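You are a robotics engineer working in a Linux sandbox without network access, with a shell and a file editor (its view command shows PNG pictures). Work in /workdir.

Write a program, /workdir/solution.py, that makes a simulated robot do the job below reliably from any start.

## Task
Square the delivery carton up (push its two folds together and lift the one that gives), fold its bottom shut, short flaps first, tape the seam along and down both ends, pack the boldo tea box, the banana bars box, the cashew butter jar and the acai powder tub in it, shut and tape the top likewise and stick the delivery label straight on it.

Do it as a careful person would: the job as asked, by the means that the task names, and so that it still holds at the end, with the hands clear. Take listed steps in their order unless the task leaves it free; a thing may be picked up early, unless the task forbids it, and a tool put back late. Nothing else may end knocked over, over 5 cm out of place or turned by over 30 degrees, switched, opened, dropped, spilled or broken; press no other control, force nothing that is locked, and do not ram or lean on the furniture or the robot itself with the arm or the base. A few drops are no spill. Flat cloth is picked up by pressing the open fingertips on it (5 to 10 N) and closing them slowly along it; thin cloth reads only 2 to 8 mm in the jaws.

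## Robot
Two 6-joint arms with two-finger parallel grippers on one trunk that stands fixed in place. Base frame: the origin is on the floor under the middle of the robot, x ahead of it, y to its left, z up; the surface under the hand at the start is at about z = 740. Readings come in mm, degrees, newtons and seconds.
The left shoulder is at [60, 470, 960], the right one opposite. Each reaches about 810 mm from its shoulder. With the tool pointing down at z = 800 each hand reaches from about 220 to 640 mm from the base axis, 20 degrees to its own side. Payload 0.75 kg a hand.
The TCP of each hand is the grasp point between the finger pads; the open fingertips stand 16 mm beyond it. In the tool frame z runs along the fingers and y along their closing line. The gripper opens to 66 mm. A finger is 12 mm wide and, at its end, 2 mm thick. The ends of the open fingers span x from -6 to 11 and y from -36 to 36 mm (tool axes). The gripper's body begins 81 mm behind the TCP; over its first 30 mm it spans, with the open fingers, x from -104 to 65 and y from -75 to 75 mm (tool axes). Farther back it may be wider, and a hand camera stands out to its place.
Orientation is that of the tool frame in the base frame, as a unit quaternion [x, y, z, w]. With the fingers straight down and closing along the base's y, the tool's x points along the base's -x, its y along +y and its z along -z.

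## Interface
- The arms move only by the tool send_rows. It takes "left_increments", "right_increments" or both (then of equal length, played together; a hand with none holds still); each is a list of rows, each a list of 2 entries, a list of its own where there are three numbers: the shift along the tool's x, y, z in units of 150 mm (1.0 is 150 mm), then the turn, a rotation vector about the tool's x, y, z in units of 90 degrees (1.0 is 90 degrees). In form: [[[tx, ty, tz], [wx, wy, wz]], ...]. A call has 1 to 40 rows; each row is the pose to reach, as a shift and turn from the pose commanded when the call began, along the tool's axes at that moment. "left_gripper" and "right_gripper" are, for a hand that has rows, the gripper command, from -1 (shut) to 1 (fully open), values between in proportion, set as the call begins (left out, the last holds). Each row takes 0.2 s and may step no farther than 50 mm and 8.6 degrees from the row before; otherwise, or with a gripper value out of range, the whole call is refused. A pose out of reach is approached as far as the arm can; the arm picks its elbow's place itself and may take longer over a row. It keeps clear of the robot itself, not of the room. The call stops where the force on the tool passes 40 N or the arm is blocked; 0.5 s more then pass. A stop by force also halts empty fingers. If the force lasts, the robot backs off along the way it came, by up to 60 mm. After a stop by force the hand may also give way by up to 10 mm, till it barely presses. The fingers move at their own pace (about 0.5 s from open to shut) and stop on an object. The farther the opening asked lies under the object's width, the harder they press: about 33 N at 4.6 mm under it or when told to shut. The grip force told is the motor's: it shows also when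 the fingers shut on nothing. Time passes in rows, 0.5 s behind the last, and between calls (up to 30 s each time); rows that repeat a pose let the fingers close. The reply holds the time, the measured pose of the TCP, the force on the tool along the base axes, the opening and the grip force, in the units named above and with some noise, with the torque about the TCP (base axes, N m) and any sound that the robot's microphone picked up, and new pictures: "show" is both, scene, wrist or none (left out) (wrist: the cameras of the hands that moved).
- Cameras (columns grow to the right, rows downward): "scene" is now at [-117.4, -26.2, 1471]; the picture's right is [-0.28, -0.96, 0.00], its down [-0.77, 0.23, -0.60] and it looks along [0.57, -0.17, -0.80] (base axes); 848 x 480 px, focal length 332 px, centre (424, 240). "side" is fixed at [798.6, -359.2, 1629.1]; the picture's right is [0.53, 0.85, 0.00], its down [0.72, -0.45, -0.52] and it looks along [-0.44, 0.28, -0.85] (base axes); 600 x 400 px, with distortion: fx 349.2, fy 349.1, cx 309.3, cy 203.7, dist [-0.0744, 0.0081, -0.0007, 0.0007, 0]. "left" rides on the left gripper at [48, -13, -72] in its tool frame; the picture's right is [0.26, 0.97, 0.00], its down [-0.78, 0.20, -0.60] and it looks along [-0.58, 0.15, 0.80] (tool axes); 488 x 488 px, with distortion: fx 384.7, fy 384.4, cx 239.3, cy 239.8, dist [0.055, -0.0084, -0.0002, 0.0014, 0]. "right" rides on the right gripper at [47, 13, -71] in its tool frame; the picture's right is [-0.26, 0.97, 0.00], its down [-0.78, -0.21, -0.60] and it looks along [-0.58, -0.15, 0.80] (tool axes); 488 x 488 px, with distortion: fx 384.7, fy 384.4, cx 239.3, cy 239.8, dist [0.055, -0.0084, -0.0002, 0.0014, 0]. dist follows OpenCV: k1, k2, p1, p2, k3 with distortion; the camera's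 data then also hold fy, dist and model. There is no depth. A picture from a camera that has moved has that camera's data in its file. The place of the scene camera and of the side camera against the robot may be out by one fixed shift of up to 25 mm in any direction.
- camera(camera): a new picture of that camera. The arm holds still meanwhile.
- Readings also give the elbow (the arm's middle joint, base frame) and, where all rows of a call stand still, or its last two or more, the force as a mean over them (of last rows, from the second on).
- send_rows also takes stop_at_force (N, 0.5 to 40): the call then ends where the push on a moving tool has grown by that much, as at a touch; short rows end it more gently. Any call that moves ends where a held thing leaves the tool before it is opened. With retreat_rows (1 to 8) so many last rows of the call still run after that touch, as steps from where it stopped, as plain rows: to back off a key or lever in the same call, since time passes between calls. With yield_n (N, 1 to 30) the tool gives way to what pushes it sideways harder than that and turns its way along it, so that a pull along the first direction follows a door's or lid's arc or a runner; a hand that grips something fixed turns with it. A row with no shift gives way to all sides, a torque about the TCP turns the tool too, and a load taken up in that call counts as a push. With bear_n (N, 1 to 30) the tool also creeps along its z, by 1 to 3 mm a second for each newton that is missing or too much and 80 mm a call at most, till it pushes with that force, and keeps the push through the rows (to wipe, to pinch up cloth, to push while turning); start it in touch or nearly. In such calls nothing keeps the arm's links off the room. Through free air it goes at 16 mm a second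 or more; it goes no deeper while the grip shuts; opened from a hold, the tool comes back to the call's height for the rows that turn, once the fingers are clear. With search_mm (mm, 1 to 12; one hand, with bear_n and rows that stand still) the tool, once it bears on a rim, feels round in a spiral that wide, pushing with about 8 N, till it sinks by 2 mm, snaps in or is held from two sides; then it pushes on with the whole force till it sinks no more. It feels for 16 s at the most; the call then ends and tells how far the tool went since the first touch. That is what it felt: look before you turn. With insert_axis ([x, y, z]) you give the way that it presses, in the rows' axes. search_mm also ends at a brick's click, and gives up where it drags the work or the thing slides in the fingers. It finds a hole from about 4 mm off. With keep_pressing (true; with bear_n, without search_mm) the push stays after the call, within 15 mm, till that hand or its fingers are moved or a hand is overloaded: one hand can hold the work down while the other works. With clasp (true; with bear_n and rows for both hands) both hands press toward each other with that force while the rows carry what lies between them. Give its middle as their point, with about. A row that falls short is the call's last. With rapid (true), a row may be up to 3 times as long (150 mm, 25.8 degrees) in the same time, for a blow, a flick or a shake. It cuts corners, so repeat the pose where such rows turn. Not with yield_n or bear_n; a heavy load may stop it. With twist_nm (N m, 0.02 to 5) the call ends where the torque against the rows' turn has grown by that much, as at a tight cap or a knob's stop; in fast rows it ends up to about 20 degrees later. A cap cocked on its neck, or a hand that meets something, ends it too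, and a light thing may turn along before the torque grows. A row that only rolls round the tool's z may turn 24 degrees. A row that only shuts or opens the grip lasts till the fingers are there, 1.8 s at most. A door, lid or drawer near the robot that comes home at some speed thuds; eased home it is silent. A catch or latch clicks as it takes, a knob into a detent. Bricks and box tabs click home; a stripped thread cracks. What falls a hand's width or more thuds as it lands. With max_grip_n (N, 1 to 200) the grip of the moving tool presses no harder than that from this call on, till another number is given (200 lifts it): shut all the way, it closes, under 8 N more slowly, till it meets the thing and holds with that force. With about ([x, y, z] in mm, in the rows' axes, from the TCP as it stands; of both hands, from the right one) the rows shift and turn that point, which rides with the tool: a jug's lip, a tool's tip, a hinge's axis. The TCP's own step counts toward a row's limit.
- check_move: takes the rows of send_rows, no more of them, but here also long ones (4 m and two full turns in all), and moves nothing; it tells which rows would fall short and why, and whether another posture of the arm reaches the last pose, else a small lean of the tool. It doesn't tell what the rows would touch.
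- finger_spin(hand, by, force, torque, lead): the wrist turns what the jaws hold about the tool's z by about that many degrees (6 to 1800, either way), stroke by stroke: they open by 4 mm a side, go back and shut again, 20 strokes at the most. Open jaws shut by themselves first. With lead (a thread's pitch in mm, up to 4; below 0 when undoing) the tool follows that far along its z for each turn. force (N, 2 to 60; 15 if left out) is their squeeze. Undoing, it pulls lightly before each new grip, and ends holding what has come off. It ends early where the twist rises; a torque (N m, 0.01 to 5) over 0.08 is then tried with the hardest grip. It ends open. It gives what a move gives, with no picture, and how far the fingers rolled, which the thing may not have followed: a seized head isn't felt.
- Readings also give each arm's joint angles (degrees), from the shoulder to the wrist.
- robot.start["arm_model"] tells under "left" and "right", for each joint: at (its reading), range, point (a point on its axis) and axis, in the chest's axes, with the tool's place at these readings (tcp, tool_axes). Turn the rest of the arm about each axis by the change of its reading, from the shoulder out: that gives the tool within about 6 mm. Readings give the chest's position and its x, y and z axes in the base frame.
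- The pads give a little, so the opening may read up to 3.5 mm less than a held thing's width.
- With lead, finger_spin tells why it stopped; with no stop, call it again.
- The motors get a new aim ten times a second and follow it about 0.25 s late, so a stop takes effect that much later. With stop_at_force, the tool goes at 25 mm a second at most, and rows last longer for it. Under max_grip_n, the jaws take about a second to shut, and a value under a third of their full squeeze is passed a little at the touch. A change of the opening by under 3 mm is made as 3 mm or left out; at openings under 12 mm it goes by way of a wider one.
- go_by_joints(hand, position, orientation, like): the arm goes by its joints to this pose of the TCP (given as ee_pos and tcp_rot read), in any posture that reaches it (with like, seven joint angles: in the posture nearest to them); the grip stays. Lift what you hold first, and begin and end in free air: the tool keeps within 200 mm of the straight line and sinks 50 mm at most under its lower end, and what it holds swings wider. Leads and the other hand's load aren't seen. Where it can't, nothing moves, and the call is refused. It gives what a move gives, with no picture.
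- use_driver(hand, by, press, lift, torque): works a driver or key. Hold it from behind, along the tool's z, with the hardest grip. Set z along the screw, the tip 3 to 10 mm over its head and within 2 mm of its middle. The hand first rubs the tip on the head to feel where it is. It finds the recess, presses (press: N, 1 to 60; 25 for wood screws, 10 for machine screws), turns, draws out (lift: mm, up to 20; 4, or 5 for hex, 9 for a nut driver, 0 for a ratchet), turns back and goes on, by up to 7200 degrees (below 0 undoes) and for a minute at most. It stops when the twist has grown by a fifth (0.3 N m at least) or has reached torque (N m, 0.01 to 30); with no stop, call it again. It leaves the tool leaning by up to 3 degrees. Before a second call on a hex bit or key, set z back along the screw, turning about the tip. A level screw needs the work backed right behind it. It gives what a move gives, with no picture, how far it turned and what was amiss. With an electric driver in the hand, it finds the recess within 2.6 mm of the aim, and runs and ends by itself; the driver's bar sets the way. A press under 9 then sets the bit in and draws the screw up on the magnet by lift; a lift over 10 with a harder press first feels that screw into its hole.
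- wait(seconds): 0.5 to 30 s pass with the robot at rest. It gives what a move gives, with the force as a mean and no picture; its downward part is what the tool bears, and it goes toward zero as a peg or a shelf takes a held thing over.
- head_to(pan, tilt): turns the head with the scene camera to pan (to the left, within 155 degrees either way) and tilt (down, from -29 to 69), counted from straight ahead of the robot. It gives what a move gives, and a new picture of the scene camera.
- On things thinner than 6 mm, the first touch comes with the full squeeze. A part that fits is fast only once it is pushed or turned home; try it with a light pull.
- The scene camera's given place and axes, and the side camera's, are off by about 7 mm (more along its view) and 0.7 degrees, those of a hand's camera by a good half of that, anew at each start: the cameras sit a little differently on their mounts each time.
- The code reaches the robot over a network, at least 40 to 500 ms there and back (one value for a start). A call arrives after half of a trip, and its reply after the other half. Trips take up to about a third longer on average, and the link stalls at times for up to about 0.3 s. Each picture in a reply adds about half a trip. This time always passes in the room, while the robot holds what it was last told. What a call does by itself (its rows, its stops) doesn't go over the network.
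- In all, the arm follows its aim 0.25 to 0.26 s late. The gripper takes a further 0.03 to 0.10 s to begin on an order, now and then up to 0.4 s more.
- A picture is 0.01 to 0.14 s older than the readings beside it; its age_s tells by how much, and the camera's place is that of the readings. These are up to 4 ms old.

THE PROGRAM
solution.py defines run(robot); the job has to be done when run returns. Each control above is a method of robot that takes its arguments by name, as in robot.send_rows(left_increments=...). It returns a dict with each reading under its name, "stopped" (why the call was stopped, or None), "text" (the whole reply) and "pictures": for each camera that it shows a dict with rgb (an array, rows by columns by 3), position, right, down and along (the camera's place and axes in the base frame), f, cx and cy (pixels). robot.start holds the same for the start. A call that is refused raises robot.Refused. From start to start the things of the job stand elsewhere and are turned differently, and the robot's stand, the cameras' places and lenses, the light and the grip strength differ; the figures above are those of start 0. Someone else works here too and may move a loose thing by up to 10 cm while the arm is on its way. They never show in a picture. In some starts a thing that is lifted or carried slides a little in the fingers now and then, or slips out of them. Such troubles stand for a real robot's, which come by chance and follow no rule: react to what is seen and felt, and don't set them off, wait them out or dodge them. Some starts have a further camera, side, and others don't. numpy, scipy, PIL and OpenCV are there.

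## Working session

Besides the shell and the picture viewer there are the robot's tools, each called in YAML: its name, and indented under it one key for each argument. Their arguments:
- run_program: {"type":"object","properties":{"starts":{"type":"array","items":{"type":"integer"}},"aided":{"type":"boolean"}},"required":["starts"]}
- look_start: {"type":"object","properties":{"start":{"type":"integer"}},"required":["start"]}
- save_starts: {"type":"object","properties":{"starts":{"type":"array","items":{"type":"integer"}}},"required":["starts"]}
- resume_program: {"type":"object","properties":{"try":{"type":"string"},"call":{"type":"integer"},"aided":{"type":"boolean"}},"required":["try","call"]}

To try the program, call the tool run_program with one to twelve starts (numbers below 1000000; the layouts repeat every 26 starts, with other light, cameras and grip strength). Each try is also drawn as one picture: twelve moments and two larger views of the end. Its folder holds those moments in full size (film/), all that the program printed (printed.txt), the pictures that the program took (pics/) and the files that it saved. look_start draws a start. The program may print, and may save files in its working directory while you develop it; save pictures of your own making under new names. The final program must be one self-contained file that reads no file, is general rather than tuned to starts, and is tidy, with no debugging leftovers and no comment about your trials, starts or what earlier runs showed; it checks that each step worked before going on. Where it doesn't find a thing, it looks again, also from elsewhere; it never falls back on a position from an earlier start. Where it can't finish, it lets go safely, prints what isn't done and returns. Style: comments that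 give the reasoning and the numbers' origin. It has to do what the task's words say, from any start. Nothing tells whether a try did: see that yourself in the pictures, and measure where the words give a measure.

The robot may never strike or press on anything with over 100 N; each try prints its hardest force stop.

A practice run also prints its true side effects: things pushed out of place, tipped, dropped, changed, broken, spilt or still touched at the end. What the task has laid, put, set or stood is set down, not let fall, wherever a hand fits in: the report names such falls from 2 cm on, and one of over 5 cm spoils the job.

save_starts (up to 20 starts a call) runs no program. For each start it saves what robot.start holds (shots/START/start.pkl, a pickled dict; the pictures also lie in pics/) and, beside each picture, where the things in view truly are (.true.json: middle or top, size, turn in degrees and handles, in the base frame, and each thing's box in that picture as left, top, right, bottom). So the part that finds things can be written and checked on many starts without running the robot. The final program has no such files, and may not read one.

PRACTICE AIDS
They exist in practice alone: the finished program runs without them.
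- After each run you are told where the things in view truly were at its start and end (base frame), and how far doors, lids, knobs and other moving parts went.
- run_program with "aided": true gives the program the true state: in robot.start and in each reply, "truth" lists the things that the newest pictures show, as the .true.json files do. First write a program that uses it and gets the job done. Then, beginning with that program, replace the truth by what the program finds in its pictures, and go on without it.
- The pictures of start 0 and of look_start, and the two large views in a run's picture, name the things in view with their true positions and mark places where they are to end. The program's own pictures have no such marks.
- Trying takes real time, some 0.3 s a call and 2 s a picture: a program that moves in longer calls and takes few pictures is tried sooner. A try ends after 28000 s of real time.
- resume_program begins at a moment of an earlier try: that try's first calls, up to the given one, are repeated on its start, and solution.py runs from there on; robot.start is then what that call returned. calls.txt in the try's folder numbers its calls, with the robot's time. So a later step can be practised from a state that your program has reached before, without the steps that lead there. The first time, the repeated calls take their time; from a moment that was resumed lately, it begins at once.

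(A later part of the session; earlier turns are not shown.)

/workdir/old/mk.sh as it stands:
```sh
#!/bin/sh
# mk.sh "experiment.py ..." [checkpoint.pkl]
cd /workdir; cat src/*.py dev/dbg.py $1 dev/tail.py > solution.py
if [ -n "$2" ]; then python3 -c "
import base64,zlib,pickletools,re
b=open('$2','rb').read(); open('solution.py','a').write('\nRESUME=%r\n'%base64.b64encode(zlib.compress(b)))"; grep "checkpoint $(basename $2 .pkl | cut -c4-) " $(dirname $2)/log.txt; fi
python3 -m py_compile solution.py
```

```bash
cd /workdir && cat src/40_things.py src/50_bench.py
```

```text
# ---------------------------------------------------------------- the things
# All measures are taken from pictures. The carton's creases lie on the inner
# faces, and the short flaps hinge one board lower so that the long ones close over them.
LONG, SHORT, HIGH, BOARD, FLAP, SLOT = 220.0, 150.0, 101.0, 3.5, 76.0, 3.0
END, SIDE = LONG / 2 + BOARD, SHORT / 2 + BOARD  # from the middle to the walls' outer faces
FAR, LEFT, NEAR, RIGHT = SIDES = range(4)        # with the seam leading away from the robot
FLAT = 2.0                                       # the walls' angle as it is delivered


def carton_parts(flaps, other, corner):
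    """Four walls, one end's four flaps (tagged by side) and the other end's, each folded in by its angle.

    Axes: along the seam, across it, and out of the first end, from the carton's middle.
    """
    walls, ends = [], ([], [])
    slant = rot_z(corner) @ X * SHORT / 2
    for side, at, yaw in zip(SIDES, (X * LONG / 2, slant, -X * LONG / 2, -slant), (corner - 90, 90, corner + 90, -90)):
        wide, high = (LONG, HIGH) if side in (LEFT, RIGHT) else (SHORT, HIGH - 2 * BOARD)
        wall = rot_z(yaw)
        walls.append(block(at + wall @ X * BOARD / 2, (high, wide, BOARD), "card", wall @ rot_y(90)))
        for parts, end, angle, tag in zip(ends, (wall, wall @ rot_x(180)), (flaps[side], other), (side, None)):
            flap = end @ rot_y(-angle)
            parts.append(block(at + end @ Z * high / 2 + flap @ vec(BOARD, 0, FLAP) / 2,
                               (FLAP, wide - 2 * SLOT, BOARD), "card", flap @ rot_y(90), tag))
    return walls + ends[0] + ends[1]


def lying_middle(corner):
    return Z * BOARD + vec(cos(corner), 0, sin(corner)) * SHORT / 2, rot_x(90)


def lying_carton(corner):
    """From the middle of the wall that it lies on; x to that wall's right end, y away from the bottom flaps."""
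    return placed(carton_parts((0, 0, 0, 0), 0, corner), lying_middle(corner))


def standing_carton(far, left, near, right, below):
    """From the middle between the upper long flaps' creases; x along the seam."""
    return placed(carton_parts((far, left, near, right), below, 90), (-Z * HIGH / 2, np.eye(3)))


# The tape gun's axes: from the handle toward the nose, toward the blade's side,
# and up the roll's axis. The origin is where the hand grips, on the handle next
# to the roll, so that the weight has little lever.
ROLL, ROLLER, BLADE, GUN_MIDDLE = vec(80.5, 27, 1), vec(185.5, -31.5, 1), vec(176, -1, 1), vec(65, 18, 0)
ROLL_R, ROLLER_R, HANDLE, GUN_HALF, GUN_KG, TAPE_WIDTH = 53.5, 13.0, 21.8, 29.0, 0.35, 48.0


def gun_shape(over=0):
    """Over: 180 where it lies wrong side up, its side plate hiding all but a piece of the roll's rim."""
    handle = block((-44, 0, 0), (130, HANDLE, 28), "green")
    if over:
        return [handle, drum(rot_x(over) @ ROLL, ROLL_R, TAPE_WIDTH), block((68, -9, 27), (135, 62, 3)),
                block((80, -72, 24), (6, 6, 0.2), "yellow")]
    return [handle, drum(ROLL, ROLL_R, TAPE_WIDTH, "orange"), drum(ROLL + Z * TAPE_WIDTH / 2, 37.5, 1, "green"),
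            drum(ROLLER, 12, 52), block(BLADE - 3 * X, (6, 6, 56))]


LABEL = vec(114, 76, 0.2)
LABEL_AT = vec(-25, 0, 75)  # its near end overhangs the feeder


def label_shape():
    return [block((0, 0, 0), LABEL, "white")]


def hanging_label_shape():
    """Held by its near end, it droops by 30 degrees."""
    return [block((0, 0, -24), LABEL - 14 * X, "white", rot_y(30))]


def feeder_shape():
    return [block((0, 0, 37), (116, 120, 74), "black"), *placed(label_shape(), (LABEL_AT, np.eye(3)))]


def leaflet_shape():
    """A board that leans back by 30 degrees, known by its largest drawing."""
    return placed([block((152, 0, -2), (303, 420, 4), "white"), block((61, -100, 0), (34, 99, 0.2), "print")],
                  (5 * Z, rot_y(-60)))


def table_shape(depth):
    """From the middle of its far edge."""
    return [block((-depth / 2, 0, -14), (depth, 1300, 28))]


class Good(Thing):
    """A box, or a pot with a lid of that radius, from the middle of its foot. Squeeze: the N that hold it and leave it whole."""

    def __init__(self, name, size, colour, squeeze, lid=None):
        self.size, self.squeeze, self.round = vec(*size), squeeze, lid is not None
        _, wide, high = size
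        self.opening, self.depth = min(WIDE, wide + 18), min(28, high - 18)
        parts = [block((0, 0, high / 2), size, colour)]
        if lid:
            parts = [drum((0, 0, high - 6.5), lid, 13, colour), drum((0, 0, high / 2 - 9), wide / 2 - 1, high - 18)]
        super().__init__(name, lambda: parts, (0, 1) if lid else (-90, 90))


# -------------------------------------------------------- seeing and handling
SURE = 0.3    # a match from which on a thing counts as seen
STRAY = 110.0  # how far someone may have moved a thing


def mark_step(thing):
    """A spacing that gives some hundred marks on a thing's edges."""
    return max(max(part.half) for part in thing.parts) / 10 + 2


class Bench(Room):
    """The robot at the table, with its cameras."""

    def __init__(self, robot):
        super().__init__(robot)
        self.errors = None
        self.whites = {}
        self.hidden = set()  # the things that did not show under the hand, but did once it had drawn back
        self.table = Thing("table", table_shape, (-20, 20), (6,))

    def shoot(self, camera):
        picture = self.call("camera", camera=camera)["pictures"][camera]
        return View(camera, picture, *({hand: read(hand) for hand in HANDS} for read in (self.read_joints, self.opening)))

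    def develop(self, view):
        view.correct(self.errors)
        view.white = self.whites.get(view.name, view.white)
        for hand in HANDS:
            view.cover(arm_spheres(hand, view.joints[hand] + self.arms[hand].zero, view.openings[hand]))
        return view

    def look(self, *cameras):
        return [self.develop(self.shoot(camera)) for camera in cameras]

    def calibrate(self):
        """Look at the table from many postures, and learn from that where the joints and cameras truly are."""
        # Till the things are found, the arms keep above the goods and short of the table's far half.
        unknown = Thing("unknown", lambda: [block((700, 0, 40), (1800, 3000, 80)), block((790, -150, 150), (400, 1000, 280))])
        unknown.state = vec(0, 0, TABLE, 0)
        self.things = [unknown]
        for hand in HANDS:
            self.arms[hand].q = self.joints(hand)
        for hand in HANDS:
            self.take_charge(hand)
        self.park(*HANDS)
        self.call("head_to", pan=-10, tilt=48)
        views = []
        for hand in HANDS:
            for q in TOUR[hand]:
                self.travel(Stand(hand, vec(*q)))
                views.append(self.shoot(hand))
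            self.park(hand)
        views.insert(0, self.shoot("scene"))
        self.errors, _ = calibrate(views)
        for hand, arm in self.arms.items():
            arm.q, arm.zero = arm.q - arm.zero + self.errors[hand][:6], self.errors[hand][:6]
        self.things = []
        ahead = cells_round((520, -130), (150, 550), 10) @ np.eye(2, 3) + TABLE * Z
        tones = [look_up(view.tones, view.project(ahead))[view.shows(ahead)] for view in map(self.develop, views)]
        for camera in DOUBT:  # the brighter half of what lies ahead is bare table
            seen = np.vstack([some for some, view in zip(tones, views) if view.name == camera])
            self.whites[camera] = np.median(seen[seen[:, 0] >= np.median(seen[:, 0])], 0)
        return list(map(self.develop, views))

    def take_charge(self, hand):
        """Rows count from the pose last commanded; a small joint move makes that a known one."""
        self.swing(hand, self.joints(hand) - vec(0, 2, 1, 0, 0, 0))

    def screens(self, thing):
        """The parts that may hide a thing."""
        carried = [placed(self.load(hand), self.pose(hand)) for hand in self.held if self.held[hand][0] is not thing]
        return sum(carried, self.obstacles((thing, "table")))

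    def refit(self, thing, views, starts=None, rise=0):
        """Correct a thing's state, from the best of some guesses, if it does show there. Rise: its height's doubt."""
        others, step = self.screens(thing), mark_step(thing)
        doubt = np.r_[6, 6, rise, 4 * (np.ptp(thing.yaws) > 1), thing.loose]
        found = []
        for start in starts or [thing.state]:
            state = fit(thing.at, start, doubt, views, others, step)
            edges, colour = match(views, thing.at(state), others, step)[0], paint(views[0], thing.at(state))[0]
            stayed = start is thing.state  # then plain edges will do, for an arm's shadow changes the colours
            if edges >= SURE and colour >= 0.2 or stayed and edges >= 1.5 * SURE:
                found.append((edges + 0.5 * colour + 0.04 * stayed, state))
        if found:
            thing.state = max(found, key=lambda one: one[0])[1]
        return bool(found)

    def search(self, thing, view, cells=None, yaws=None, more=()):
        """Seek a thing in a view at some places, else all over the table, within a range of yaws; more views help to fit it."""
        parts = thing.at(thing.state * np.r_[0, 0, 1, 0, np.ones(len(thing.loose))])
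        if cells is None:
            cells = cells_round(self.table.parts[0].middle[:2], (480, 720), 8)
            free = gaps_to(np.c_[cells, np.full(len(cells), self.top + 30)], self.screens(thing)) > 5
            cells = cells[free & (self.inside_table(cells) > -20)]
            core = min((part for part in parts if part.colour not in (None, "white")),
                       key=lambda part: (not part.round, norm(part.middle[:2])))
            spots = cells[np.argsort(-paint(view, [core], (cells - core.middle[:2]) @ np.eye(2, 3)))[:1500]]
            cells = cells[cdist(cells, spots).min(1) <= norm(core.middle[:2]) + 1]
        reach = max(norm(part.middle[:2]) + max(part.half) for part in parts)
        yaws = np.arange(*(yaws or thing.yaws), atan2(14, reach))
        guesses = [sweep(thing.at, np.r_[thing.state[:4], angles], view, self.screens(thing), 2 * mark_step(thing), cells, yaws)
                   for angles in dict.fromkeys([tuple(thing.state[4:]), *thing.guesses])]
        return self.refit(thing, [view, *more], [thing.state, *guesses[0], *(some[0] for some in guesses[1:] if some)])

    def scan(self, thing, views, index, values):
        """Set one of a thing's measures to that of some values at which it matches best."""
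        others, step = self.screens(thing), mark_step(thing)
        thing.state = max((np.r_[thing.state[:index], value, thing.state[index + 1:]] for value in values),
                          key=lambda state: match(views, thing.at(state), others, step)[0])

    def find_table(self, view):
        """Its far edge and its ends give its place; its near edge is where the picture darkens most toward the robot."""
        table, depths = self.table, np.arange(620, 820, 2)
        for guess in sweep(table.at, vec(0, 0, TABLE, 0, 720), view, self.screens(table), 100,
                           cells_round((1000, -180), (160, 280), 10), np.arange(*table.yaws, 1.0)):
            lines = guess[:3] + (np.linspace(-600 * Y, 600 * Y, 80) - depths[:, None, None] * X) @ rot_z(guess[3]).T
            bright = look_up(view.tones, view.project(lines))[..., 0]
            drops = np.clip(bright[:-6] - bright[6:], -1, 1).mean(1)
            table.state = np.r_[guess[:4], depths[3 + drops.argmax()]]
            if self.refit(table, [view]):
                return
        raise Trouble("the table's edges do not show")

    def inside_table(self, points):
        """How far inside the table's edges points lie."""
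        top, = self.table.parts
        return (top.half[:2] - np.abs((points[..., :2] - top.middle[:2]) @ top.axes[:2, :2])).min(-1)

    def follow(self, thing, within=24, hands=()):
        """See where a thing has got to, with the head's camera and those of some hands; tells how far off it was."""
        view, *more = self.look("scene", *hands)
        before = thing.state
        yaws = before[3] + np.clip(thing.yaws - np.mean(thing.yaws), -min(30, within / 2), min(30, within / 2))
        if not self.search(thing, view, cells_round(before[:2], within, 4 + within / 60), tuple(yaws), more):
            raise Trouble(f"the {thing.name} is not where it should be")
        return norm(thing.state[:2] - before[:2]) + abs(thing.state[3] - before[3])

    def confirm(self, thing, hands=()):
        """Make sure that no one has moved a thing since it was last seen, unless the hand has proved to hide it."""
        off = possible(self.follow, thing, STRAY, hands)
        if off is None and thing not in self.hidden:
            self.hidden.add(thing)
            raise Trouble(f"the {thing.name} does not show")
        self.hidden.discard(thing)
        if off and off > 12:
            raise Trouble(f"the {thing.name} has been moved")

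    def watch(self, hand, eyes, target):
        """A picture of a place by a hand's camera, from one of some points."""
        picture = self.robot.start["pictures"][hand]
        p, R = vec(*self.robot.start[hand + "_ee_pos"]), Rotation.from_quat(self.robot.start[hand + "_tcp_rot"]).as_matrix()
        mount = inverse(compose(inverse((p, R)), (vec(*picture["position"]), tool(picture["along"], R[:, 1]))))
        poses = [compose((eye, tool(target - eye, Y + 0.01 * X) @ rot_z(roll)), mount)
                 for eye in eyes for roll in range(0, 360, 30)]
        self.travel(self.choose(hand, (dict(over=leg(pose)) for pose in poses), least=ROOMY, enough=ROOMY))
        return self.look(hand)[0]

    def find(self, *things):
        """Seek things with the arms out of the way; where the head's camera fails, the hands' look from above."""
        self.park(*(hand for hand in HANDS if not self.arms[hand].push.any()))
        view, = self.look("scene")
        lost = [thing for thing in things if not self.refit(thing, [view]) or thing.loose]
        self.things = [thing for thing in self.things if thing not in lost]
        for hand, y in ((None, 0), ("left", 250), ("left", 0), ("right", -250), ("right", -550)):
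            if hand and lost and not self.arms[hand].push.any():
                eyes = [vec(x, (y + SHOULDER[hand][1]) / 2, 1200) for x in (380, 300)]
                view = self.watch(hand, eyes, vec(480, y, self.top))
                self.park(hand)
            for thing in list(lost):
                if self.search(thing, view):
                    lost.remove(thing)
                    self.things.append(thing)
        self.things += lost
        self.hidden -= set(lost)
        if lost:
            raise Trouble("not to be found: " + ", ".join(thing.name for thing in lost))

    def reach(self, *ways):
        """Travel to where ways begin, and look once more from there before the hands close in."""
        thing, hands = ways[0].thing, [way.hand for way in ways]
        self.travel(*ways)
        self.settle(*hands)
        self.confirm(thing, hands)
        self.do("over", *ways)
        self.settle(*hands)

    def take(self, way, width, force, kg):
        """Grip a way's thing and lift it."""
        hand, thing = way.hand, way.thing
        self.reach(way)
        self.do("down", way)
        self.grip(rows=6, force=force, **{hand: 0})
        if abs(self.opening(hand) - width) > 7:
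            raise Trouble(f"the fingers missed the {thing.name}")
        self.things.remove(thing)
        self.held[hand] = thing, inverse(way.legs["down"].poses[-1])
        self.arms[hand].load = kg
        self.do("up", way)

    def let_go(self, hand, opening):
        thing, grip = self.held.pop(hand)
        p, R = compose(self.pose(hand), grip)
        thing.state = np.r_[p[:2], thing.state[2], atan2(R[1, 0], R[0, 0]), thing.state[4:]]
        self.things.append(thing)
        self.arms[hand].load = 0.0
        self.grip(**{hand: opening})

    def set_down(self, way):
        self.travel(Stand(way.hand, way.start))
        self.settle(way.hand)
        self.do("down", way)
        self.let_go(way.hand, way.opening)
        self.do("up", way)

    def put_back(self, hand, opening):
        thing, grip = self.held[hand]
        poses = [compose((thing.state[:3] + Z, rot_z(thing.state[3] + yaw)), inverse(grip)) for yaw in ASKEW]
        self.set_down(self.choose(hand, (put_legs(pose, 75) for pose in poses), None, opening, ("table",), least=0))

    def withdraw(self):
        """After a trouble: let go of the carton, draw the hands back, and note what has dropped out of them."""
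        for hand in HANDS:
            arm = self.arms[hand]
            if arm.load and self.opening(hand) < 9:
                self.let_go(hand, 30)
            elif hand not in self.held and self.opening(hand) < 9:
                self.grip(**{hand: 20})
            (p, R), gap = arm.aim, self.gauge(hand)
            if gap(arm.q) < ROOMY:
                back = 0 if hand in self.held else -R[:, 2]
                for way in ([40 * back + 10 * Z, 80 * back + 30 * Z], [30 * back + 10 * Z, 80 * Z], [80 * Z], [30 * Z]):
                    if possible(self.move, {hand: [(p + by, R) for by in way]}, 20):
                        break
            if norm(self.miss(hand)) > ASTRAY / 2:
                self.take_charge(hand)
```

```bash
cd /workdir && cat src/25_room.py; cat mk.sh
```

```text
# ------------------------------------------------------------- keeping clear
def hand_spheres():
    """Spheres that fill the hand as the scene camera shows it: x, y, z, radius, and the finger's side."""
    spheres = []
    for side, z in itertools.product((-1, 1), np.arange(14, -78, -9)):
        wide, thick = min(5 + 0.31 * (TIP - z), 27), min(2 + 0.41 * (TIP - z), 27)
        r = min(thick / 2, 7)
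        spheres += [(x * (wide - r), side * (thick - r), z, r, side) for x in (-1, 0, 1)]
    spheres += [(x, y, -88, 13, 0) for x in (-15, 15) for y in np.linspace(-66, 66, 9)]  # the rail
    spheres += [(-15, 0, -122, 34, 0), (-55, 0, -125, 18, 0), (-90, 0, -118, 28, 0)]     # motor and bracket
    spheres += [(52, y, -84, 15, 0) for y in (-12, 12)] + [(0, 0, -160, 35, 0)]          # camera and wrist
    return np.array(spheres)


HAND_SPHERES = hand_spheres()
# The robot's own stand, as pictures and check_move bound it: a slab and the arms' feet.
STAND = [block((0, 0, 806), (360, 1220, 72), tag="stand"), *(drum((*at[:2], 875), 85, 70) for at in SHOULDER.values())]
ROOMY = 20.0  # a gap that covers the errors of sight and of the soft joints in fast moves
HEAVY = 0.3   # kg; of the things carried only the tape gun weighs more


def arm_spheres(hand, q, opening):
    (p, R), _, points = chain(hand, q)
    links = np.vstack([np.linspace(points[3], points[2], 9), np.linspace(points[2], points[1], 6)[1:-1]])
    return np.vstack([np.c_[p + (HAND_SPHERES[:, :3] + HAND_SPHERES[:, 4:] * Y * opening / 2) @ R.T, HAND_SPHERES[:, 3]],
                      np.c_[links, np.full(len(links), 38.0)]])


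def gap_of_spheres(a, b):
    return (cdist(a[:, :3], b[:, :3]) - a[:, 3:] - b[:, 3]).min()


def rows_between(hand, a, b):
    """Joint angles, a row each, along the straight line in joint space from a to b."""
    poses = [forward(hand, a + (b - a) * t) for t in np.linspace(0, 1, 7)]
    rows = max(np.abs(b - a).max() / ROW_JOINT, *(
        6 * max(norm(v[0] - u[0]) / ROW_MM, norm(turn_of(u[1].T @ v[1])) / ROW_DEG) for u, v in zip(poses, poses[1:])))
    return list(np.linspace(a, b, int(rows) + 2)[1:])


def options(*lists):
    """Every choice of one from each list, those from the lists' heads first."""
    picks = sorted(itertools.product(*(range(len(one)) for one in lists)), key=sum)
    return [[one[k] for one, k in zip(lists, pick)] for pick in picks]


Leg = namedtuple("Leg", "poses pace push")
Stand = namedtuple("Stand", "hand start opening", defaults=(None,))  # a posture to travel to


def leg(*poses, pace=10, push=(0, 0, 0)):
    """Poses to pass at so many mm a row, with a push of so many N; friction takes 4 tenths of that."""
    return Leg(poses, pace, vec(*push))


class Way:
    """A hand's legs by name. Given in a thing's frame, they follow it when it is seen elsewhere."""

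    def __init__(self, hand, legs, thing=None, opening=None, bend=1):
        self.hand, self.legs, self.thing, self.opening, self.bend = hand, legs, thing, opening, bend
        self.offset = np.zeros(3)  # what a touch has shown the thing to be off by

    @property
    def frame(self):
        return shifted(self.thing.pose if self.thing else (np.zeros(3), np.eye(3)), self.offset)

    def poses(self, *names):
        frame = self.frame
        return [compose(frame, pose) for name in names or self.legs for pose in self.legs[name].poses]

    @property
    def start(self):
        q = posture(self.hand, self.poses()[0], self.bend)
        if q is None:
            raise Trouble(f"the work has moved out of the {self.hand} hand's reach")
        return q


class Thing:
    """Something on the table. Its state: its place, its yaw, and the angles that its shape takes.

    yaws: the range that its yaw is sought in; loose: by how much each of the angles may be off;
    guesses: quite other sets of angles that it may have taken since it was last seen.
    """

    def __init__(self, name, shape, yaws=(-180, 180), loose=(), guesses=()):
        self.name, self.shape, self.yaws, self.loose, self.guesses, self.state = name, shape, yaws, loose, guesses, None

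    def at(self, state):
        return placed(self.shape(*state[4:]), (state[:3], rot_z(state[3])))

    @property
    def parts(self):
        return self.at(self.state)

    @property
    def pose(self):
        return self.state[:3].copy(), rot_z(self.state[3])

    def allows(self, state, planning):
        """What some planning would give with the thing in another state; None if it would fail."""
        before, self.state = self.state, state
        plan, self.state = possible(planning), before
        return plan


class Room(Rig):
    """The robot among the things that it knows of."""

    def __init__(self, robot):
        super().__init__(robot)
        self.top = TABLE  # the table's height as the calibrated cameras and arms have it
        self.things = []
        self.held = {}    # by hand, the thing that it carries and that thing's pose in the tool frame
        self.dice = np.random.default_rng(0)

    def obstacles(self, skip=()):
        """All parts round the arms but the things, and the parts with the tags, that are to be skipped."""
        parts = [block((700, 0, self.top - 50), (1800, 3000, 100), tag="table"), *STAND]
        parts += [part for thing in self.things if thing not in skip for part in thing.parts]
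        return [part for part in parts if part.tag not in skip]

    def load(self, hand):
        thing, grip = self.held[hand]
        return placed(thing.shape(), grip)

    def body(self, hand, opening=None):
        """A function that gives the spheres of an arm and its load in a posture."""
        opening = self.opening(hand) if opening is None else opening
        load = filling(self.load(hand)) if hand in self.held else np.zeros((0, 4))

        def spheres(q):
            p, R = forward(hand, q)
            return np.vstack([arm_spheres(hand, q, opening), np.c_[p + load[:, :3] @ R.T, load[:, 3]]])
        return spheres

    def gauge(self, hand, opening=None, skip=()):
        """A function that tells a posture's gap to the things and the other arm."""
        parts, body = self.obstacles(skip), self.body(hand, opening)
        others = [self.body(other)(self.arms[other].q) for other in HANDS if other not in (hand, *skip)]

        def gap(q):
            spheres = body(q)
            return min([gap_between(spheres, parts)] + [gap_of_spheres(spheres, other) for other in others])
        return gap

    def ease(self, hand, q):
        """How far a posture is on the safe side of some limits for what the hand carries, in like measure.

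        With the elbow straighter than this, friction reads as a force that stops the arm. With the tool
        steeper, the pads' friction no longer bears the gun's nose. The shoulder stalls at 11.4 N m.
        """
        load = self.arms[hand].load
        if load < HEAVY:
            return vec(q[2] - 48)
        return vec(q[2] - 62, (acos(abs(forward(hand, q)[1][2, 2])) - 62) / 4, 5 * (10 - weight_torques(hand, q, load)[1]))

    def track(self, way):
        return np.array(self.tracks({way.hand: way.poses()}, 25, {way.hand: way.start})[way.hand])

    def swept(self, way):
        return np.vstack(list(map(self.body(way.hand, way.opening), self.track(way))))

    def judge(self, way, gap):
        """The least gap along a way, and how awkward its postures are."""
        try:
            track = self.track(way)
        except Trouble:
            return -np.inf, 0
        straight = max(0, 30 - np.abs(track[:, 4]).min()) + max(0, 55 - track[:, 2].min())
        twisted = max(0, np.abs(track[:, [3, 5]]).max() - 155)
        far = np.abs(track[0] - self.arms[way.hand].q).max()
        return min(map(gap, track)), 0.3 * (straight + twisted) + 0.02 * far

    def choose(self, hand, ways, thing=None, opening=None, skip=(), least=3.0, enough=12.0):
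        """Of several sets of legs that would do, the Way with most room; the earlier, the better liked."""
        best, best_score, gauge, good = None, -np.inf, self.gauge(hand, opening, skip), 0
        for rank, legs in enumerate(ways):
            if best_score > enough - 0.3 * rank or good >= 8:
                break
            for bend in (1, -1):
                way = Way(hand, legs, thing, opening, bend)
                # Some reach is kept in hand for what a closer look will change.
                if all(stretch(hand, pose) < STRETCH - 6 and posture(hand, pose, bend) is not None for pose in way.poses()):
                    gap, awkward = self.judge(way, gauge)
                    score = min(gap, enough) - awkward - 0.3 * rank
                    good += gap >= least
                    if gap >= least and score > best_score:
                        best, best_score = way, score
        if best is None:
            raise Cramped(f"the {hand} hand has no room or reach for its next move")
        return best

    def route(self, hand, goal, opening, slack=0):
        """Rows to a posture: the shortest chain of free joint moves by way of poses above and behind both ends."""
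        ends = [self.arms[hand].q, goal]
        gap = self.gauge(hand, max(opening, self.opening(hand)))
        tight = [(forward(hand, q)[0], gap(q)) for q in ends]
        ease = np.minimum(-slack, np.minimum(*(self.ease(hand, q) - 0.5 for q in ends)))

        def easy(q):
            return np.all(self.ease(hand, q) >= ease)

        def free(q):
            # An end may lie close to things; the gap has to grow from there.
            p = forward(hand, q)[0]
            return easy(q) and gap(q) >= min(ROOMY, *(g - 2 + 0.12 * norm(p - at) for at, g in tight))

        def passable(a, b):
            steps = 2 + int(np.abs(b - a) @ vec(11, 11, 8, 3, 4, 2) / 25)  # mm a degree, each joint
            return all(map(free, self.dice.permutation(np.linspace(a, b, steps))))

        nodes = list(ends)
        for q, back, up in itertools.product(ends, (0, 50, 130), (0, 50, 130, 250)):
            p, R = forward(hand, q)
            nodes.append(posture(hand, (p - back * R[:, 2] + up * Z, R), q[4]) if back or up else None)
        drawn = ends[0] + np.outer(self.dice.random(600), goal - ends[0])
        drawn += self.dice.normal(vec(0, -15, 0, 0, 0, 0), vec(20, 20, 20, 40, 25, 25), drawn.shape)
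        drawn = np.clip(drawn, LOWEST + 10, HIGHEST - 10)
        nodes += itertools.islice(filter(easy, drawn), 120)
        if ends[0][4] * goal[4] < 0:
            straight = itertools.islice(filter(easy, drawn[::-1] * (1, 1, 1, 1, 0, 1)), 60)
            nodes += [np.r_[q[:4], bend, q[5]] for q in straight for bend in (-BENT - 2, BENT + 2)]
        nodes = np.array(ends + [q for q in nodes[2:] if q is not None and abs(q[4]) >= BENT and free(q)])
        scaled = nodes * vec(2, 2, 1.7, 1, 1, 1)
        cost, passed = cdist(scaled, scaled) + 5, set()
        # The wrist goes over to its other side only by a short step of that joint alone.
        rest = np.delete(nodes, 4, 1)
        cost[(np.outer(nodes[:, 4], nodes[:, 4]) < 0) & (cdist(rest, rest) > 0)] = np.inf
        cost[(np.outer(nodes[:, 4], nodes[:, 4]) < -(BENT + 3) ** 2)] = np.inf
        for _ in range(800):
            length, before = dijkstra(cost, indices=1, return_predecessors=True)
            if np.isinf(length[0]):
                break
            path = [0]
            while path[-1] != 1:
                path.append(before[path[-1]])
            for a, b in zip(path, path[1:]):
                if (a, b) not in passed and not passable(nodes[a], nodes[b]):
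                    cost[a, b] = cost[b, a] = np.inf
                    break
                passed.add((a, b))
            else:
                rows = [q for a, b in zip(path, path[1:]) for q in rows_between(hand, nodes[a], nodes[b])]
                return [q for q in rows if abs(q[4]) >= BENT]
        if slack < 4:
            return self.route(hand, goal, opening, slack + 1.4)
        raise Cramped(f"the {hand} arm finds no free way")

    def travel(self, *ways):
        """Take the hands through free air to where their ways begin, together where they keep apart."""
        tracks = {way.hand: self.route(way.hand, way.start, way.opening or 0) for way in ways}
        grip = {way.hand: way.opening for way in ways if way.opening is not None}
        rows = max(3, *map(len, tracks.values()))
        tracks = {hand: track + track[-1:] * (rows - len(track)) for hand, track in tracks.items()}
        over = [hand for hand, track in tracks.items() if track[-1][4] * self.arms[hand].q[4] < 0]
        if len(ways) == 2:
            bodies = [map(self.body(hand, WIDE), track) for hand, track in tracks.items()]
            if over or min(map(gap_of_spheres, *bodies)) < ROOMY:
                for way in ways:
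                    self.travel(way)
                return
        for hand in over:
            row = next(k for k, q in enumerate(tracks[hand]) if q[4] * self.arms[hand].q[4] < 0)
            self.play({hand: tracks[hand][:row] or [self.arms[hand].q]}, grip)
            tracks[hand] = tracks[hand][row:]
            self.swing(hand, tracks[hand][0])
        self.play(tracks, grip)

    def do(self, names, *ways):
        """Go along the named legs, one after the other, the hands in step."""
        for name in names.split():
            poses = {way.hand: way.poses(name) or [self.arms[way.hand].aim] for way in ways}
            count = max(map(len, poses.values()))
            self.move({hand: some + some[-1:] * (count - len(some)) for hand, some in poses.items()},
                      min(way.legs[name].pace for way in ways),
                      push={way.hand: way.frame[1] @ way.legs[name].push for way in ways})

    def park(self, *hands):
        """Raise arms over their own shoulders' line, where they hide nothing and are in no one's way."""
        stands = [Stand(hand, np.r_[0, -25, 95, self.arms[hand].q[3:]]) for hand in hands]
        stands = [stand for stand in stands if np.abs(stand.start - self.arms[stand.hand].q).max() > 5]
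        if stands:
            self.travel(*stands)


#!/bin/sh
# [UPTO=n] [SNAP=0] [LIMIT=s] mk.sh [runs/X/ckN.pkl ...] : development build of solution.py
cd /workdir; cat src/*.py dev/dbg.py $EXTRA > solution.py; echo "UPTO,SNAP,LIMIT=${UPTO:-99},${SNAP:-1},${LIMIT:-6000}" >> solution.py
if [ -n "$1" ]; then python3 -c "
import base64,zlib,pickle,sys
B=[open(f,'rb').read() for f in sys.argv[1:]]; open('solution.py','a').write('RESUME=%r\n'%base64.b64encode(zlib.compress(pickle.dumps(B)))); print('resume at calls',[pickle.loads(b)[1] for b in B])" "$@"; fi
python3 -m py_compile solution.py
```

```bash
cd /workdir && sed -n 1,260p src/60_job.py
```

```text
# ------------------------------------------------------------------- the job
# Where the carton stands (y, and the seam's yaw), from the arms' lengths: for
# folding and taping both hands reach it there, for packing the right one reaches
# down into it. It stands as near as x = 430, or as the table's edge allows.
FOLDING, PACKING, TURNED = (-135, -27), (-280, -27), (-220, 35)
NEAREST = 430.0
ASIDE = 0, 0, -30, -60, 25, -90, 50  # how far from there it is stood after the hands have so often found no room
GOES = len(ASIDE)     # how often a step is begun before the job is given up
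SQUEEZE = 28.0        # N that push the flat carton's folds together, the joints' friction included
FIRMER = 0, 1.3, 2.6  # N more on a wall for each new go, where the tape does not take


class Job(Bench):
    def __init__(self, robot):
        super().__init__(robot)
        self.carton = Thing("carton", lying_carton, (-145, -35), (0,))
        self.gun = Thing("tape gun", gun_shape, loose=(0,), guesses=[(0,), (180,)])
        self.gun_place = None  # its state as it was first found
        self.feeder = Thing("label feeder", feeder_shape)
        self.label, self.hanging_label = Thing("label", label_shape), Thing("label in hand", hanging_label_shape)
        self.leaflet = Thing("leaflet", leaflet_shape, (-45, 45))
        self.berths = {Good("boldo tea box", (100, 50, 60), "green", 12): Berth(20, 20, 13, 8, 16, -46, 16),
                       Good("banana bars box", (100, 45, 42), "yellow", 20): Berth(16, 20, 9, 12, 12, 36, 16),
                       Good("cashew butter jar", (54, 54, 66), "brown", 24, 25): Berth(17, 0, 22, 0, 0, -4, -37),
                       Good("acai powder tub", (52, 52, 75), "purple", 20, 24.4): Berth(22, 0, 22, 0, 0, -4, 37)}
        self.loose_goods = list(self.berths)
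        self.troubles = []     # what has gone wrong in the step in hand
        self.labelled = False
        self.unbroken = False  # whether the strip in hand was heard to run from wall to wall
        self.sprung = ()  # the angles that the standing carton's upper flaps take when they are let go

    # -- getting ready
    def survey(self):
        """Calibrate, and find everything."""
        views = self.calibrate()
        self.find_table(views[0])
        things = [self.carton, self.leaflet, self.gun, self.feeder, *self.loose_goods]
        for thing in things:
            angles = {self.carton: [FLAT], self.gun: [0]}.get(thing, [])
            thing.state = vec(0, 0, TABLE + GUN_HALF * (thing is self.gun), 0, *angles)
            if self.search(thing, views[0]):
                self.things.append(thing)
        self.find(*things)
        self.refit(self.carton, views, rise=8)
        self.refit(self.carton, views, rise=8)
        self.top = self.carton.state[2]
        for thing in things[1:]:
            thing.state[2] += self.top - TABLE
            self.refit(thing, views, rise=2)
        self.gun_place = self.gun.state

    def station(self, y, yaw, z=None):
        """A state for the standing carton, with a corner at most 10 mm over the table's edge.

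        Farther out it is turned as the way from the right shoulder turns, by a degree in 13 mm.
        """
        corners = np.array([rot_z(yaw) @ vec(-END, side * SIDE, 0) for side in (-1, 1)])
        x = next((x for x in np.arange(NEAREST, 520, 5) if self.inside_table(corners + (x, y, 0)).min() > -10), 520)
        return vec(x, y, self.carton.state[2] if z is None else z, yaw - (x - NEAREST) / 13)

    def fixtures(self):
        """The parts that are to stay where they are."""
        return self.obstacles((self.carton, "table", *self.loose_goods))

    # -- moving goods about
    def shift(self, good, hand, spots, suits):
        """Set a good down at the first of some spots that is free and suits; tells whether there is one."""
        others = self.obstacles((good, "table"))
        spots = np.c_[spots, np.full(len(spots), good.state[2])]
        spots = spots[(self.inside_table(spots) > 45) & (gaps_to(spots + 8 * Z, others) > good.size[1] / 2 + 28)]

        def put_ways(grasp):
            held_at = atan2(grasp[1][1, 2], grasp[1][0, 2])
            for spot, yaw in itertools.product(spots, (0, -25, 25)):
                state = np.r_[spot, bearing(hand, spot) + yaw - held_at]
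                spheres = filling(good.at(state))
                if self.inside_table(spheres).min() > 27 and gap_between(spheres, others) > 25 and suits(state):
                    yield put_legs(compose((spot, rot_z(state[3])), grasp), good.depth + 25)

        for picks in shift_picks(good, hand):
            try:
                pick = self.choose(hand, picks, good, good.opening, (good,))
                ways = itertools.islice(put_ways(pick.legs["down"].poses[0]), 60)
                put = self.choose(hand, ways, None, good.opening, (good,), least=8)
            except Trouble:
                continue
            self.take(pick, good.size[1], good.squeeze, 0.1)
            self.set_down(put)
            self.find(good)
            return True
        return False

    def bring(self, good, hand, to, can_take):
        """One hand sets a good down where the other can take it; best so far from the table's edge that a slip leaves it on the top."""
        spots = cells_round((420, 0), (200, 160), 20)
        cost = np.linalg.norm(spots - SHOULDER[to][:2], axis=1) - np.minimum(self.inside_table(spots), 130)
        return self.shift(good, hand, spots[np.argsort(cost)], lambda state: good.allows(state, can_take))

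    def make_room(self, *swept, but=None):
        """Set the goods aside that stand within some spheres."""
        spheres = np.vstack(swept)
        spheres = spheres[spheres[:, 2] - spheres[:, 3] < self.top + 110]

        def aside(good, hand):
            side = np.sign(SHOULDER[hand][1])
            spots = cells_round((420, 280 if hand == "left" else -800), (200, 260), 20)
            spots = spots[gaps_to(np.c_[spots, np.full(len(spots), self.top + 30)], self.gun.parts) > 110]
            return self.shift(good, hand, spots[np.argsort(np.linalg.norm(spots - (420, 480 * side), axis=1))],
                              lambda state: gap_between(spheres, good.at(state)) > 30
                              and (hand == "left" or good.allows(state, lambda: self.packing_pick(good, 10))))

        def across(good, hand):
            return self.bring(good, hand, "left", lambda: self.choose(
                "left", pick_ways(good, "left", 45, 24), good, WIDE, (good,), least=8))
        for _ in range(8):
            goods = [good for good in self.loose_goods
                     if good is not but and len(spheres) and gap_between(spheres, good.parts) < 14]
            if not goods:
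                return
            self.park(*HANDS)
            goods.sort(key=lambda good: -good.state[1])
            if not any(move(good, hand) for move, hand in ((aside, "left"), (aside, "right"), (across, "right")) for good in goods):
                break
        raise Cramped("the goods leave no room to work")

    def plan(self, hand, ways, thing=None, opening=None, skip=(), **limits):
        """Choose a way, if need be one from which goods have to be set aside first."""
        ways = list(ways)
        try:
            return self.choose(hand, ways, thing, opening, skip, **limits)
        except Trouble:
            return self.choose(hand, ways, thing, opening, (*skip, *self.loose_goods), **limits)

    # -- squaring up
    def opened(self):
        """The angle of the lying carton's walls, where it is plainly more than flat."""
        return self.carton.state[4] if self.carton.state[4] > 6 else 0

    def squaring_ways(self, least=3):
        """Both hands' ways to open the carton where it lies, and the room that this and standing it up take."""
        carton, skip = self.carton, (self.carton, "table", *HANDS)
        if abs(carton.state[3] + 90) > 19:
            raise Trouble("the carton lies askew")
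        force = SQUEEZE + 3 * min(2, len(self.troubles))
        left = self.plan("left", flat_left_ways(force), carton, 0, skip, least=least)
        # Pushing across its own plane the arm is so soft that its command would run too far ahead of it.
        if abs(giving("left", left.start, SQUEEZE * carton.pose[1][:, 0])[0]) > 5.6 - least / 10:
            raise Trouble("the carton lies askew")
        right = self.plan("right", flat_right_ways(force, self.opened()), carton, 50, skip, least=least)
        _, _, swept = self.tip_up_way(np.r_[carton.state[:4], 90], least)
        return left, right, np.vstack([self.swept(left), self.swept(right), swept])

    def drag(self):
        """Pull the flat carton toward a place where both hands reach its folds; a short step, as its turning is hard to foresee."""
        carton, start = self.carton, self.carton.state
        fixed = self.fixtures()
        room = min(10, gap_between(filling(carton.parts), fixed) - 3)
        spots = [vec(x, y, 0) for x in range(45, 230, 15) for y in (0, 70, -70)]
        for y, yaw, ahead in options((-160, -135, -190, -110, -215, -85), (-90, -83, -97, -76, -104), (0, -20, 20, -35)):
            x = max(NEAREST + 10, NEAREST + 105 - self.inside_table(vec(NEAREST, y - 40))) + ahead
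            goal = vec(x, y, start[2], yaw, start[4])
            there = gap_between(filling(carton.at(goal)), fixed) > 10 and carton.allows(goal, lambda: self.squaring_ways(9))
            if not there:
                continue
            step = start + (goal - start) / max(1, norm(goal[:2] - start[:2]) / 80, abs(yaw - start[3]) / 22)

            def misfit(state):
                return norm((state - step) * (1, 1, 0, 2.5, 0))
            for spot in sorted(spots, key=lambda spot: misfit(pulled(start, step, spot)[-1]) + abs(spot[1]) / 5):
                states = pulled(start, step, spot)
                swept = np.vstack([filling(carton.at(state)) for state in states[1:]])
                on_table = min(self.inside_table(state[:3] + rot_z(state[3]) @ spot) for state in states) > 25
                way = (on_table and misfit(states[-1]) < 0.8 * misfit(start) and gap_between(swept, fixed) > room
                       and possible(self.plan, "right", pull_ways(states, spot), None, 0, (carton, "table")))
                if way:
                    self.make_room(swept, self.swept(way), there[2])
                    self.travel(way)
                    self.confirm(carton)
                    self.do("press", way)
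                    way.offset = np.clip((self.now["right_ft_force"][2] - 22) / 2.5, -2, 6) * Z  # 22 N, at 2.5 N a mm
                    self.do("slide away", way)
                    carton.state = states[-1]
                    self.park("right")
                    return self.follow(carton, 80)
        raise Trouble("there is no place to square the carton up")

    def fingertip(self, hand):
        """Where the end of a hand's lower finger is."""
        p, R = self.pose(hand)
        return p + TIP * R[:, 2] - (self.opening(hand) / 2 + 1) * np.sign(R[2, 1]) * R[:, 1]

    def span(self):
        return norm(self.fingertip("left") - self.fingertip("right"))

    def meet_fold(self, way, above):
        """Feel for the table, and bring a fingertip to the fold so far above it; gives the table's height.

        A tip 3 mm off the crease loses much of the push's lever. The soft joints miss alike each
        time, so a second go makes up for the first one's miss.
        """
        self.do("touch", way)
        table = self.fingertip(way.hand)[2]
        way.offset = (table - self.top + 1) * Z
        for _ in range(4):
            self.do("level meet", way)
            low = table + above - self.fingertip(way.hand)[2]
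            if abs(low) < 1.3:
                break
            way.offset = way.offset + 0.8 * low * Z
        return table

    def break_open(self, left, right):
        """Push the folds together and begin to lift the right one; at 24 degrees they are 8 mm nearer."""
        self.do("squeeze", left, right)
        before = self.span()
        self.do("start", left, right)
        nearer, pushed = before - self.span(), self.now["right_ft_force"] @ self.carton.pose[1][:, 0]
        if nearer < 3 and pushed > 6:
            self.do("sink meet", left, right)
        if not (3 < nearer < 18 and pushed > 6):
            raise Trouble("the flat carton does not open")

    def see_corner(self):
        """Tells whether the lying carton's walls stand about square."""
        self.follow(self.carton, 40)
        return abs(self.carton.state[4] - 90) < 14

    def square(self):
        """Open the flat carton; then take its walls past square so that they stay."""
        carton = self.carton
        if carton.loose[0] and self.see_corner():
            return
        for _ in range(9):
            if not possible(self.squaring_ways):
                self.drag()
        left, right, swept = self.squaring_ways()
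        self.make_room(swept)
        self.reach(left, right)
        table = self.top
        if self.opened():
            self.do("touch meet", left)
            self.do("level meet", right)
        else:
            self.meet_fold(left, 1.6)
            table = self.meet_fold(right, 8.2)
        carton.loose, carton.guesses = (6,), [(corner,) for corner in np.arange(FLAT, 120, 11)]
        if self.opened() < 20:
            self.break_open(left, right)
        self.do("rise stand", left, right)
        self.do("hold", right)
        self.do("away", left)
        self.park("left")
        if not self.see_corner():
            raise Trouble("the carton has slipped from under the fingers")
        right.offset = (table - self.top - 1.5) * Z
        self.do("past far", right)
        self.call("wait", seconds=10)  # the creases set in about that time
        self.do("back ease away", right)
        if not self.see_corner():
            raise Trouble("the carton does not stay square")
```

```bash
cd /workdir && grep -n "^def \|^class \|^[A-Z_]* = " src/45_ways.py; grep -n "    def \|^def " src/60_job.py
```

```text
6:def pulled(state, goal, spot):
21:def pull_ways(states, spot):
30:def flat_left_ways(force):
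42:def flat_right_ways(force, opened):
72:def tip_up_path(state, goal):
82:def tip_up_ways(path, corner):
94:def on_flap(side, place, angle, radius, off=0):
101:def steer_ways(path, side, angle, depth):
112:def fold_legs(at, side, last):
124:PUSH_LINE = 18.0  # both short flaps are pushed on this line left of the seam, so that the carton does not turn
127:def fold_near_ways():
138:def fold_far_ways():
147:def hold_shorts_ways():
162:def break_left_ways():
172:def fold_left_ways():
185:def fold_right_ways():
195:def on_top(along, across, up, yaw, lean):
199:def hold_shut_ways():
207:def hold_down_ways():
215:GUN_GRASP = np.zeros(3), np.diag([1.0, -1, -1])  # this way round the wrist's roll is in mid-range while taping
216:ASKEW = 0, 5, -5, 10, -10                        # where the roll's range ends; the handle turns straight in the jaws
219:def gun_lifts(home):
235:GUN_TAIL = vec(-75, 0, -4)  # held here, the gun pivots between the fingertips and hangs nose down
236:GUN_HANGING = TIP * Z - rot_y(-90) @ GUN_TAIL, rot_y(-90)
239:def hoist_ways(over, home):
248:def lower_ways(state):
262:def tape_legs(grip, height, squeeze, firmer=0, pried=0):
303:def turn_over_path(carton, goal, sense):
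312:def clasp_ways(path, hand):
326:def bearing(hand, p):
331:def pick_ways(good, hand, lean, depth, ahead=0, rolls=(-90, 90), skews=(0,), cant=0):
347:def shift_picks(good, hand):
357:def put_legs(pose, lift):
369:def berth_pose(good, berth):
380:def berth_legs(good, berth):
389:LABEL_PINCH = 14.0           # how far the fingers take the label's end
390:LABEL_PLACE = vec(0, 35, 0)  # as the leaflet has it: in the middle of one flap, its edge on the seam
393:def label_pick_ways():
400:def label_lay_ways(R):
411:def label_press_ways():
14:    def __init__(self, robot):
33:    def survey(self):
52:    def station(self, y, yaw, z=None):
61:    def fixtures(self):
66:    def shift(self, good, hand, spots, suits):
72:        def put_ways(grasp):
93:    def bring(self, good, hand, to, can_take):
99:    def make_room(self, *swept, but=None):
104:        def aside(good, hand):
112:        def across(good, hand):
126:    def plan(self, hand, ways, thing=None, opening=None, skip=(), **limits):
135:    def opened(self):
139:    def squaring_ways(self, least=3):
153:    def drag(self):
167:            def misfit(state):
187:    def fingertip(self, hand):
192:    def span(self):
195:    def meet_fold(self, way, above):
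212:    def break_open(self, left, right):
223:    def see_corner(self):
228:    def square(self):
262:    def tip_up_way(self, state, least=0):
268:    def stand_up(self):
286:    def check_pinch(self, hand):
290:    def pinch(self, way):
295:    def clasp(self, ways, swept):
308:    def steer(self, y, yaw, within=18):
341:    def see_flaps(self, *expected):
345:    def fold_short_flaps(self):
374:    def shut(self):
405:    def gun_home(self):
409:    def gun_lifts(self):
419:    def gun_pick(self):
424:    def right_gun(self):
432:    def take_gun(self):
438:    def check_gun(self):
444:        def shape(x):
447:        def score(x):
455:    def put_gun_back(self):
462:    def taping(self, firmer=0):
466:    def roll(self, names, firmer=0):
473:    def gun_has_slid(self, by):
476:    def tape_far_end(self):
490:    def tape_seam(self):
498:    def tape_near_end(self):
512:    def see_strip(self):
514:        def strip(state):
519:    def strip_shows(self):
527:    def tape(self):
564:    def turn_over(self):
588:    def packing_pick(self, good, least=4):
593:    def pack(self, good):
621:    def take_label(self):
639:    def stick_label(self):
668:    def recover(self):
679:    def stages(self):
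686:def run(robot):
```

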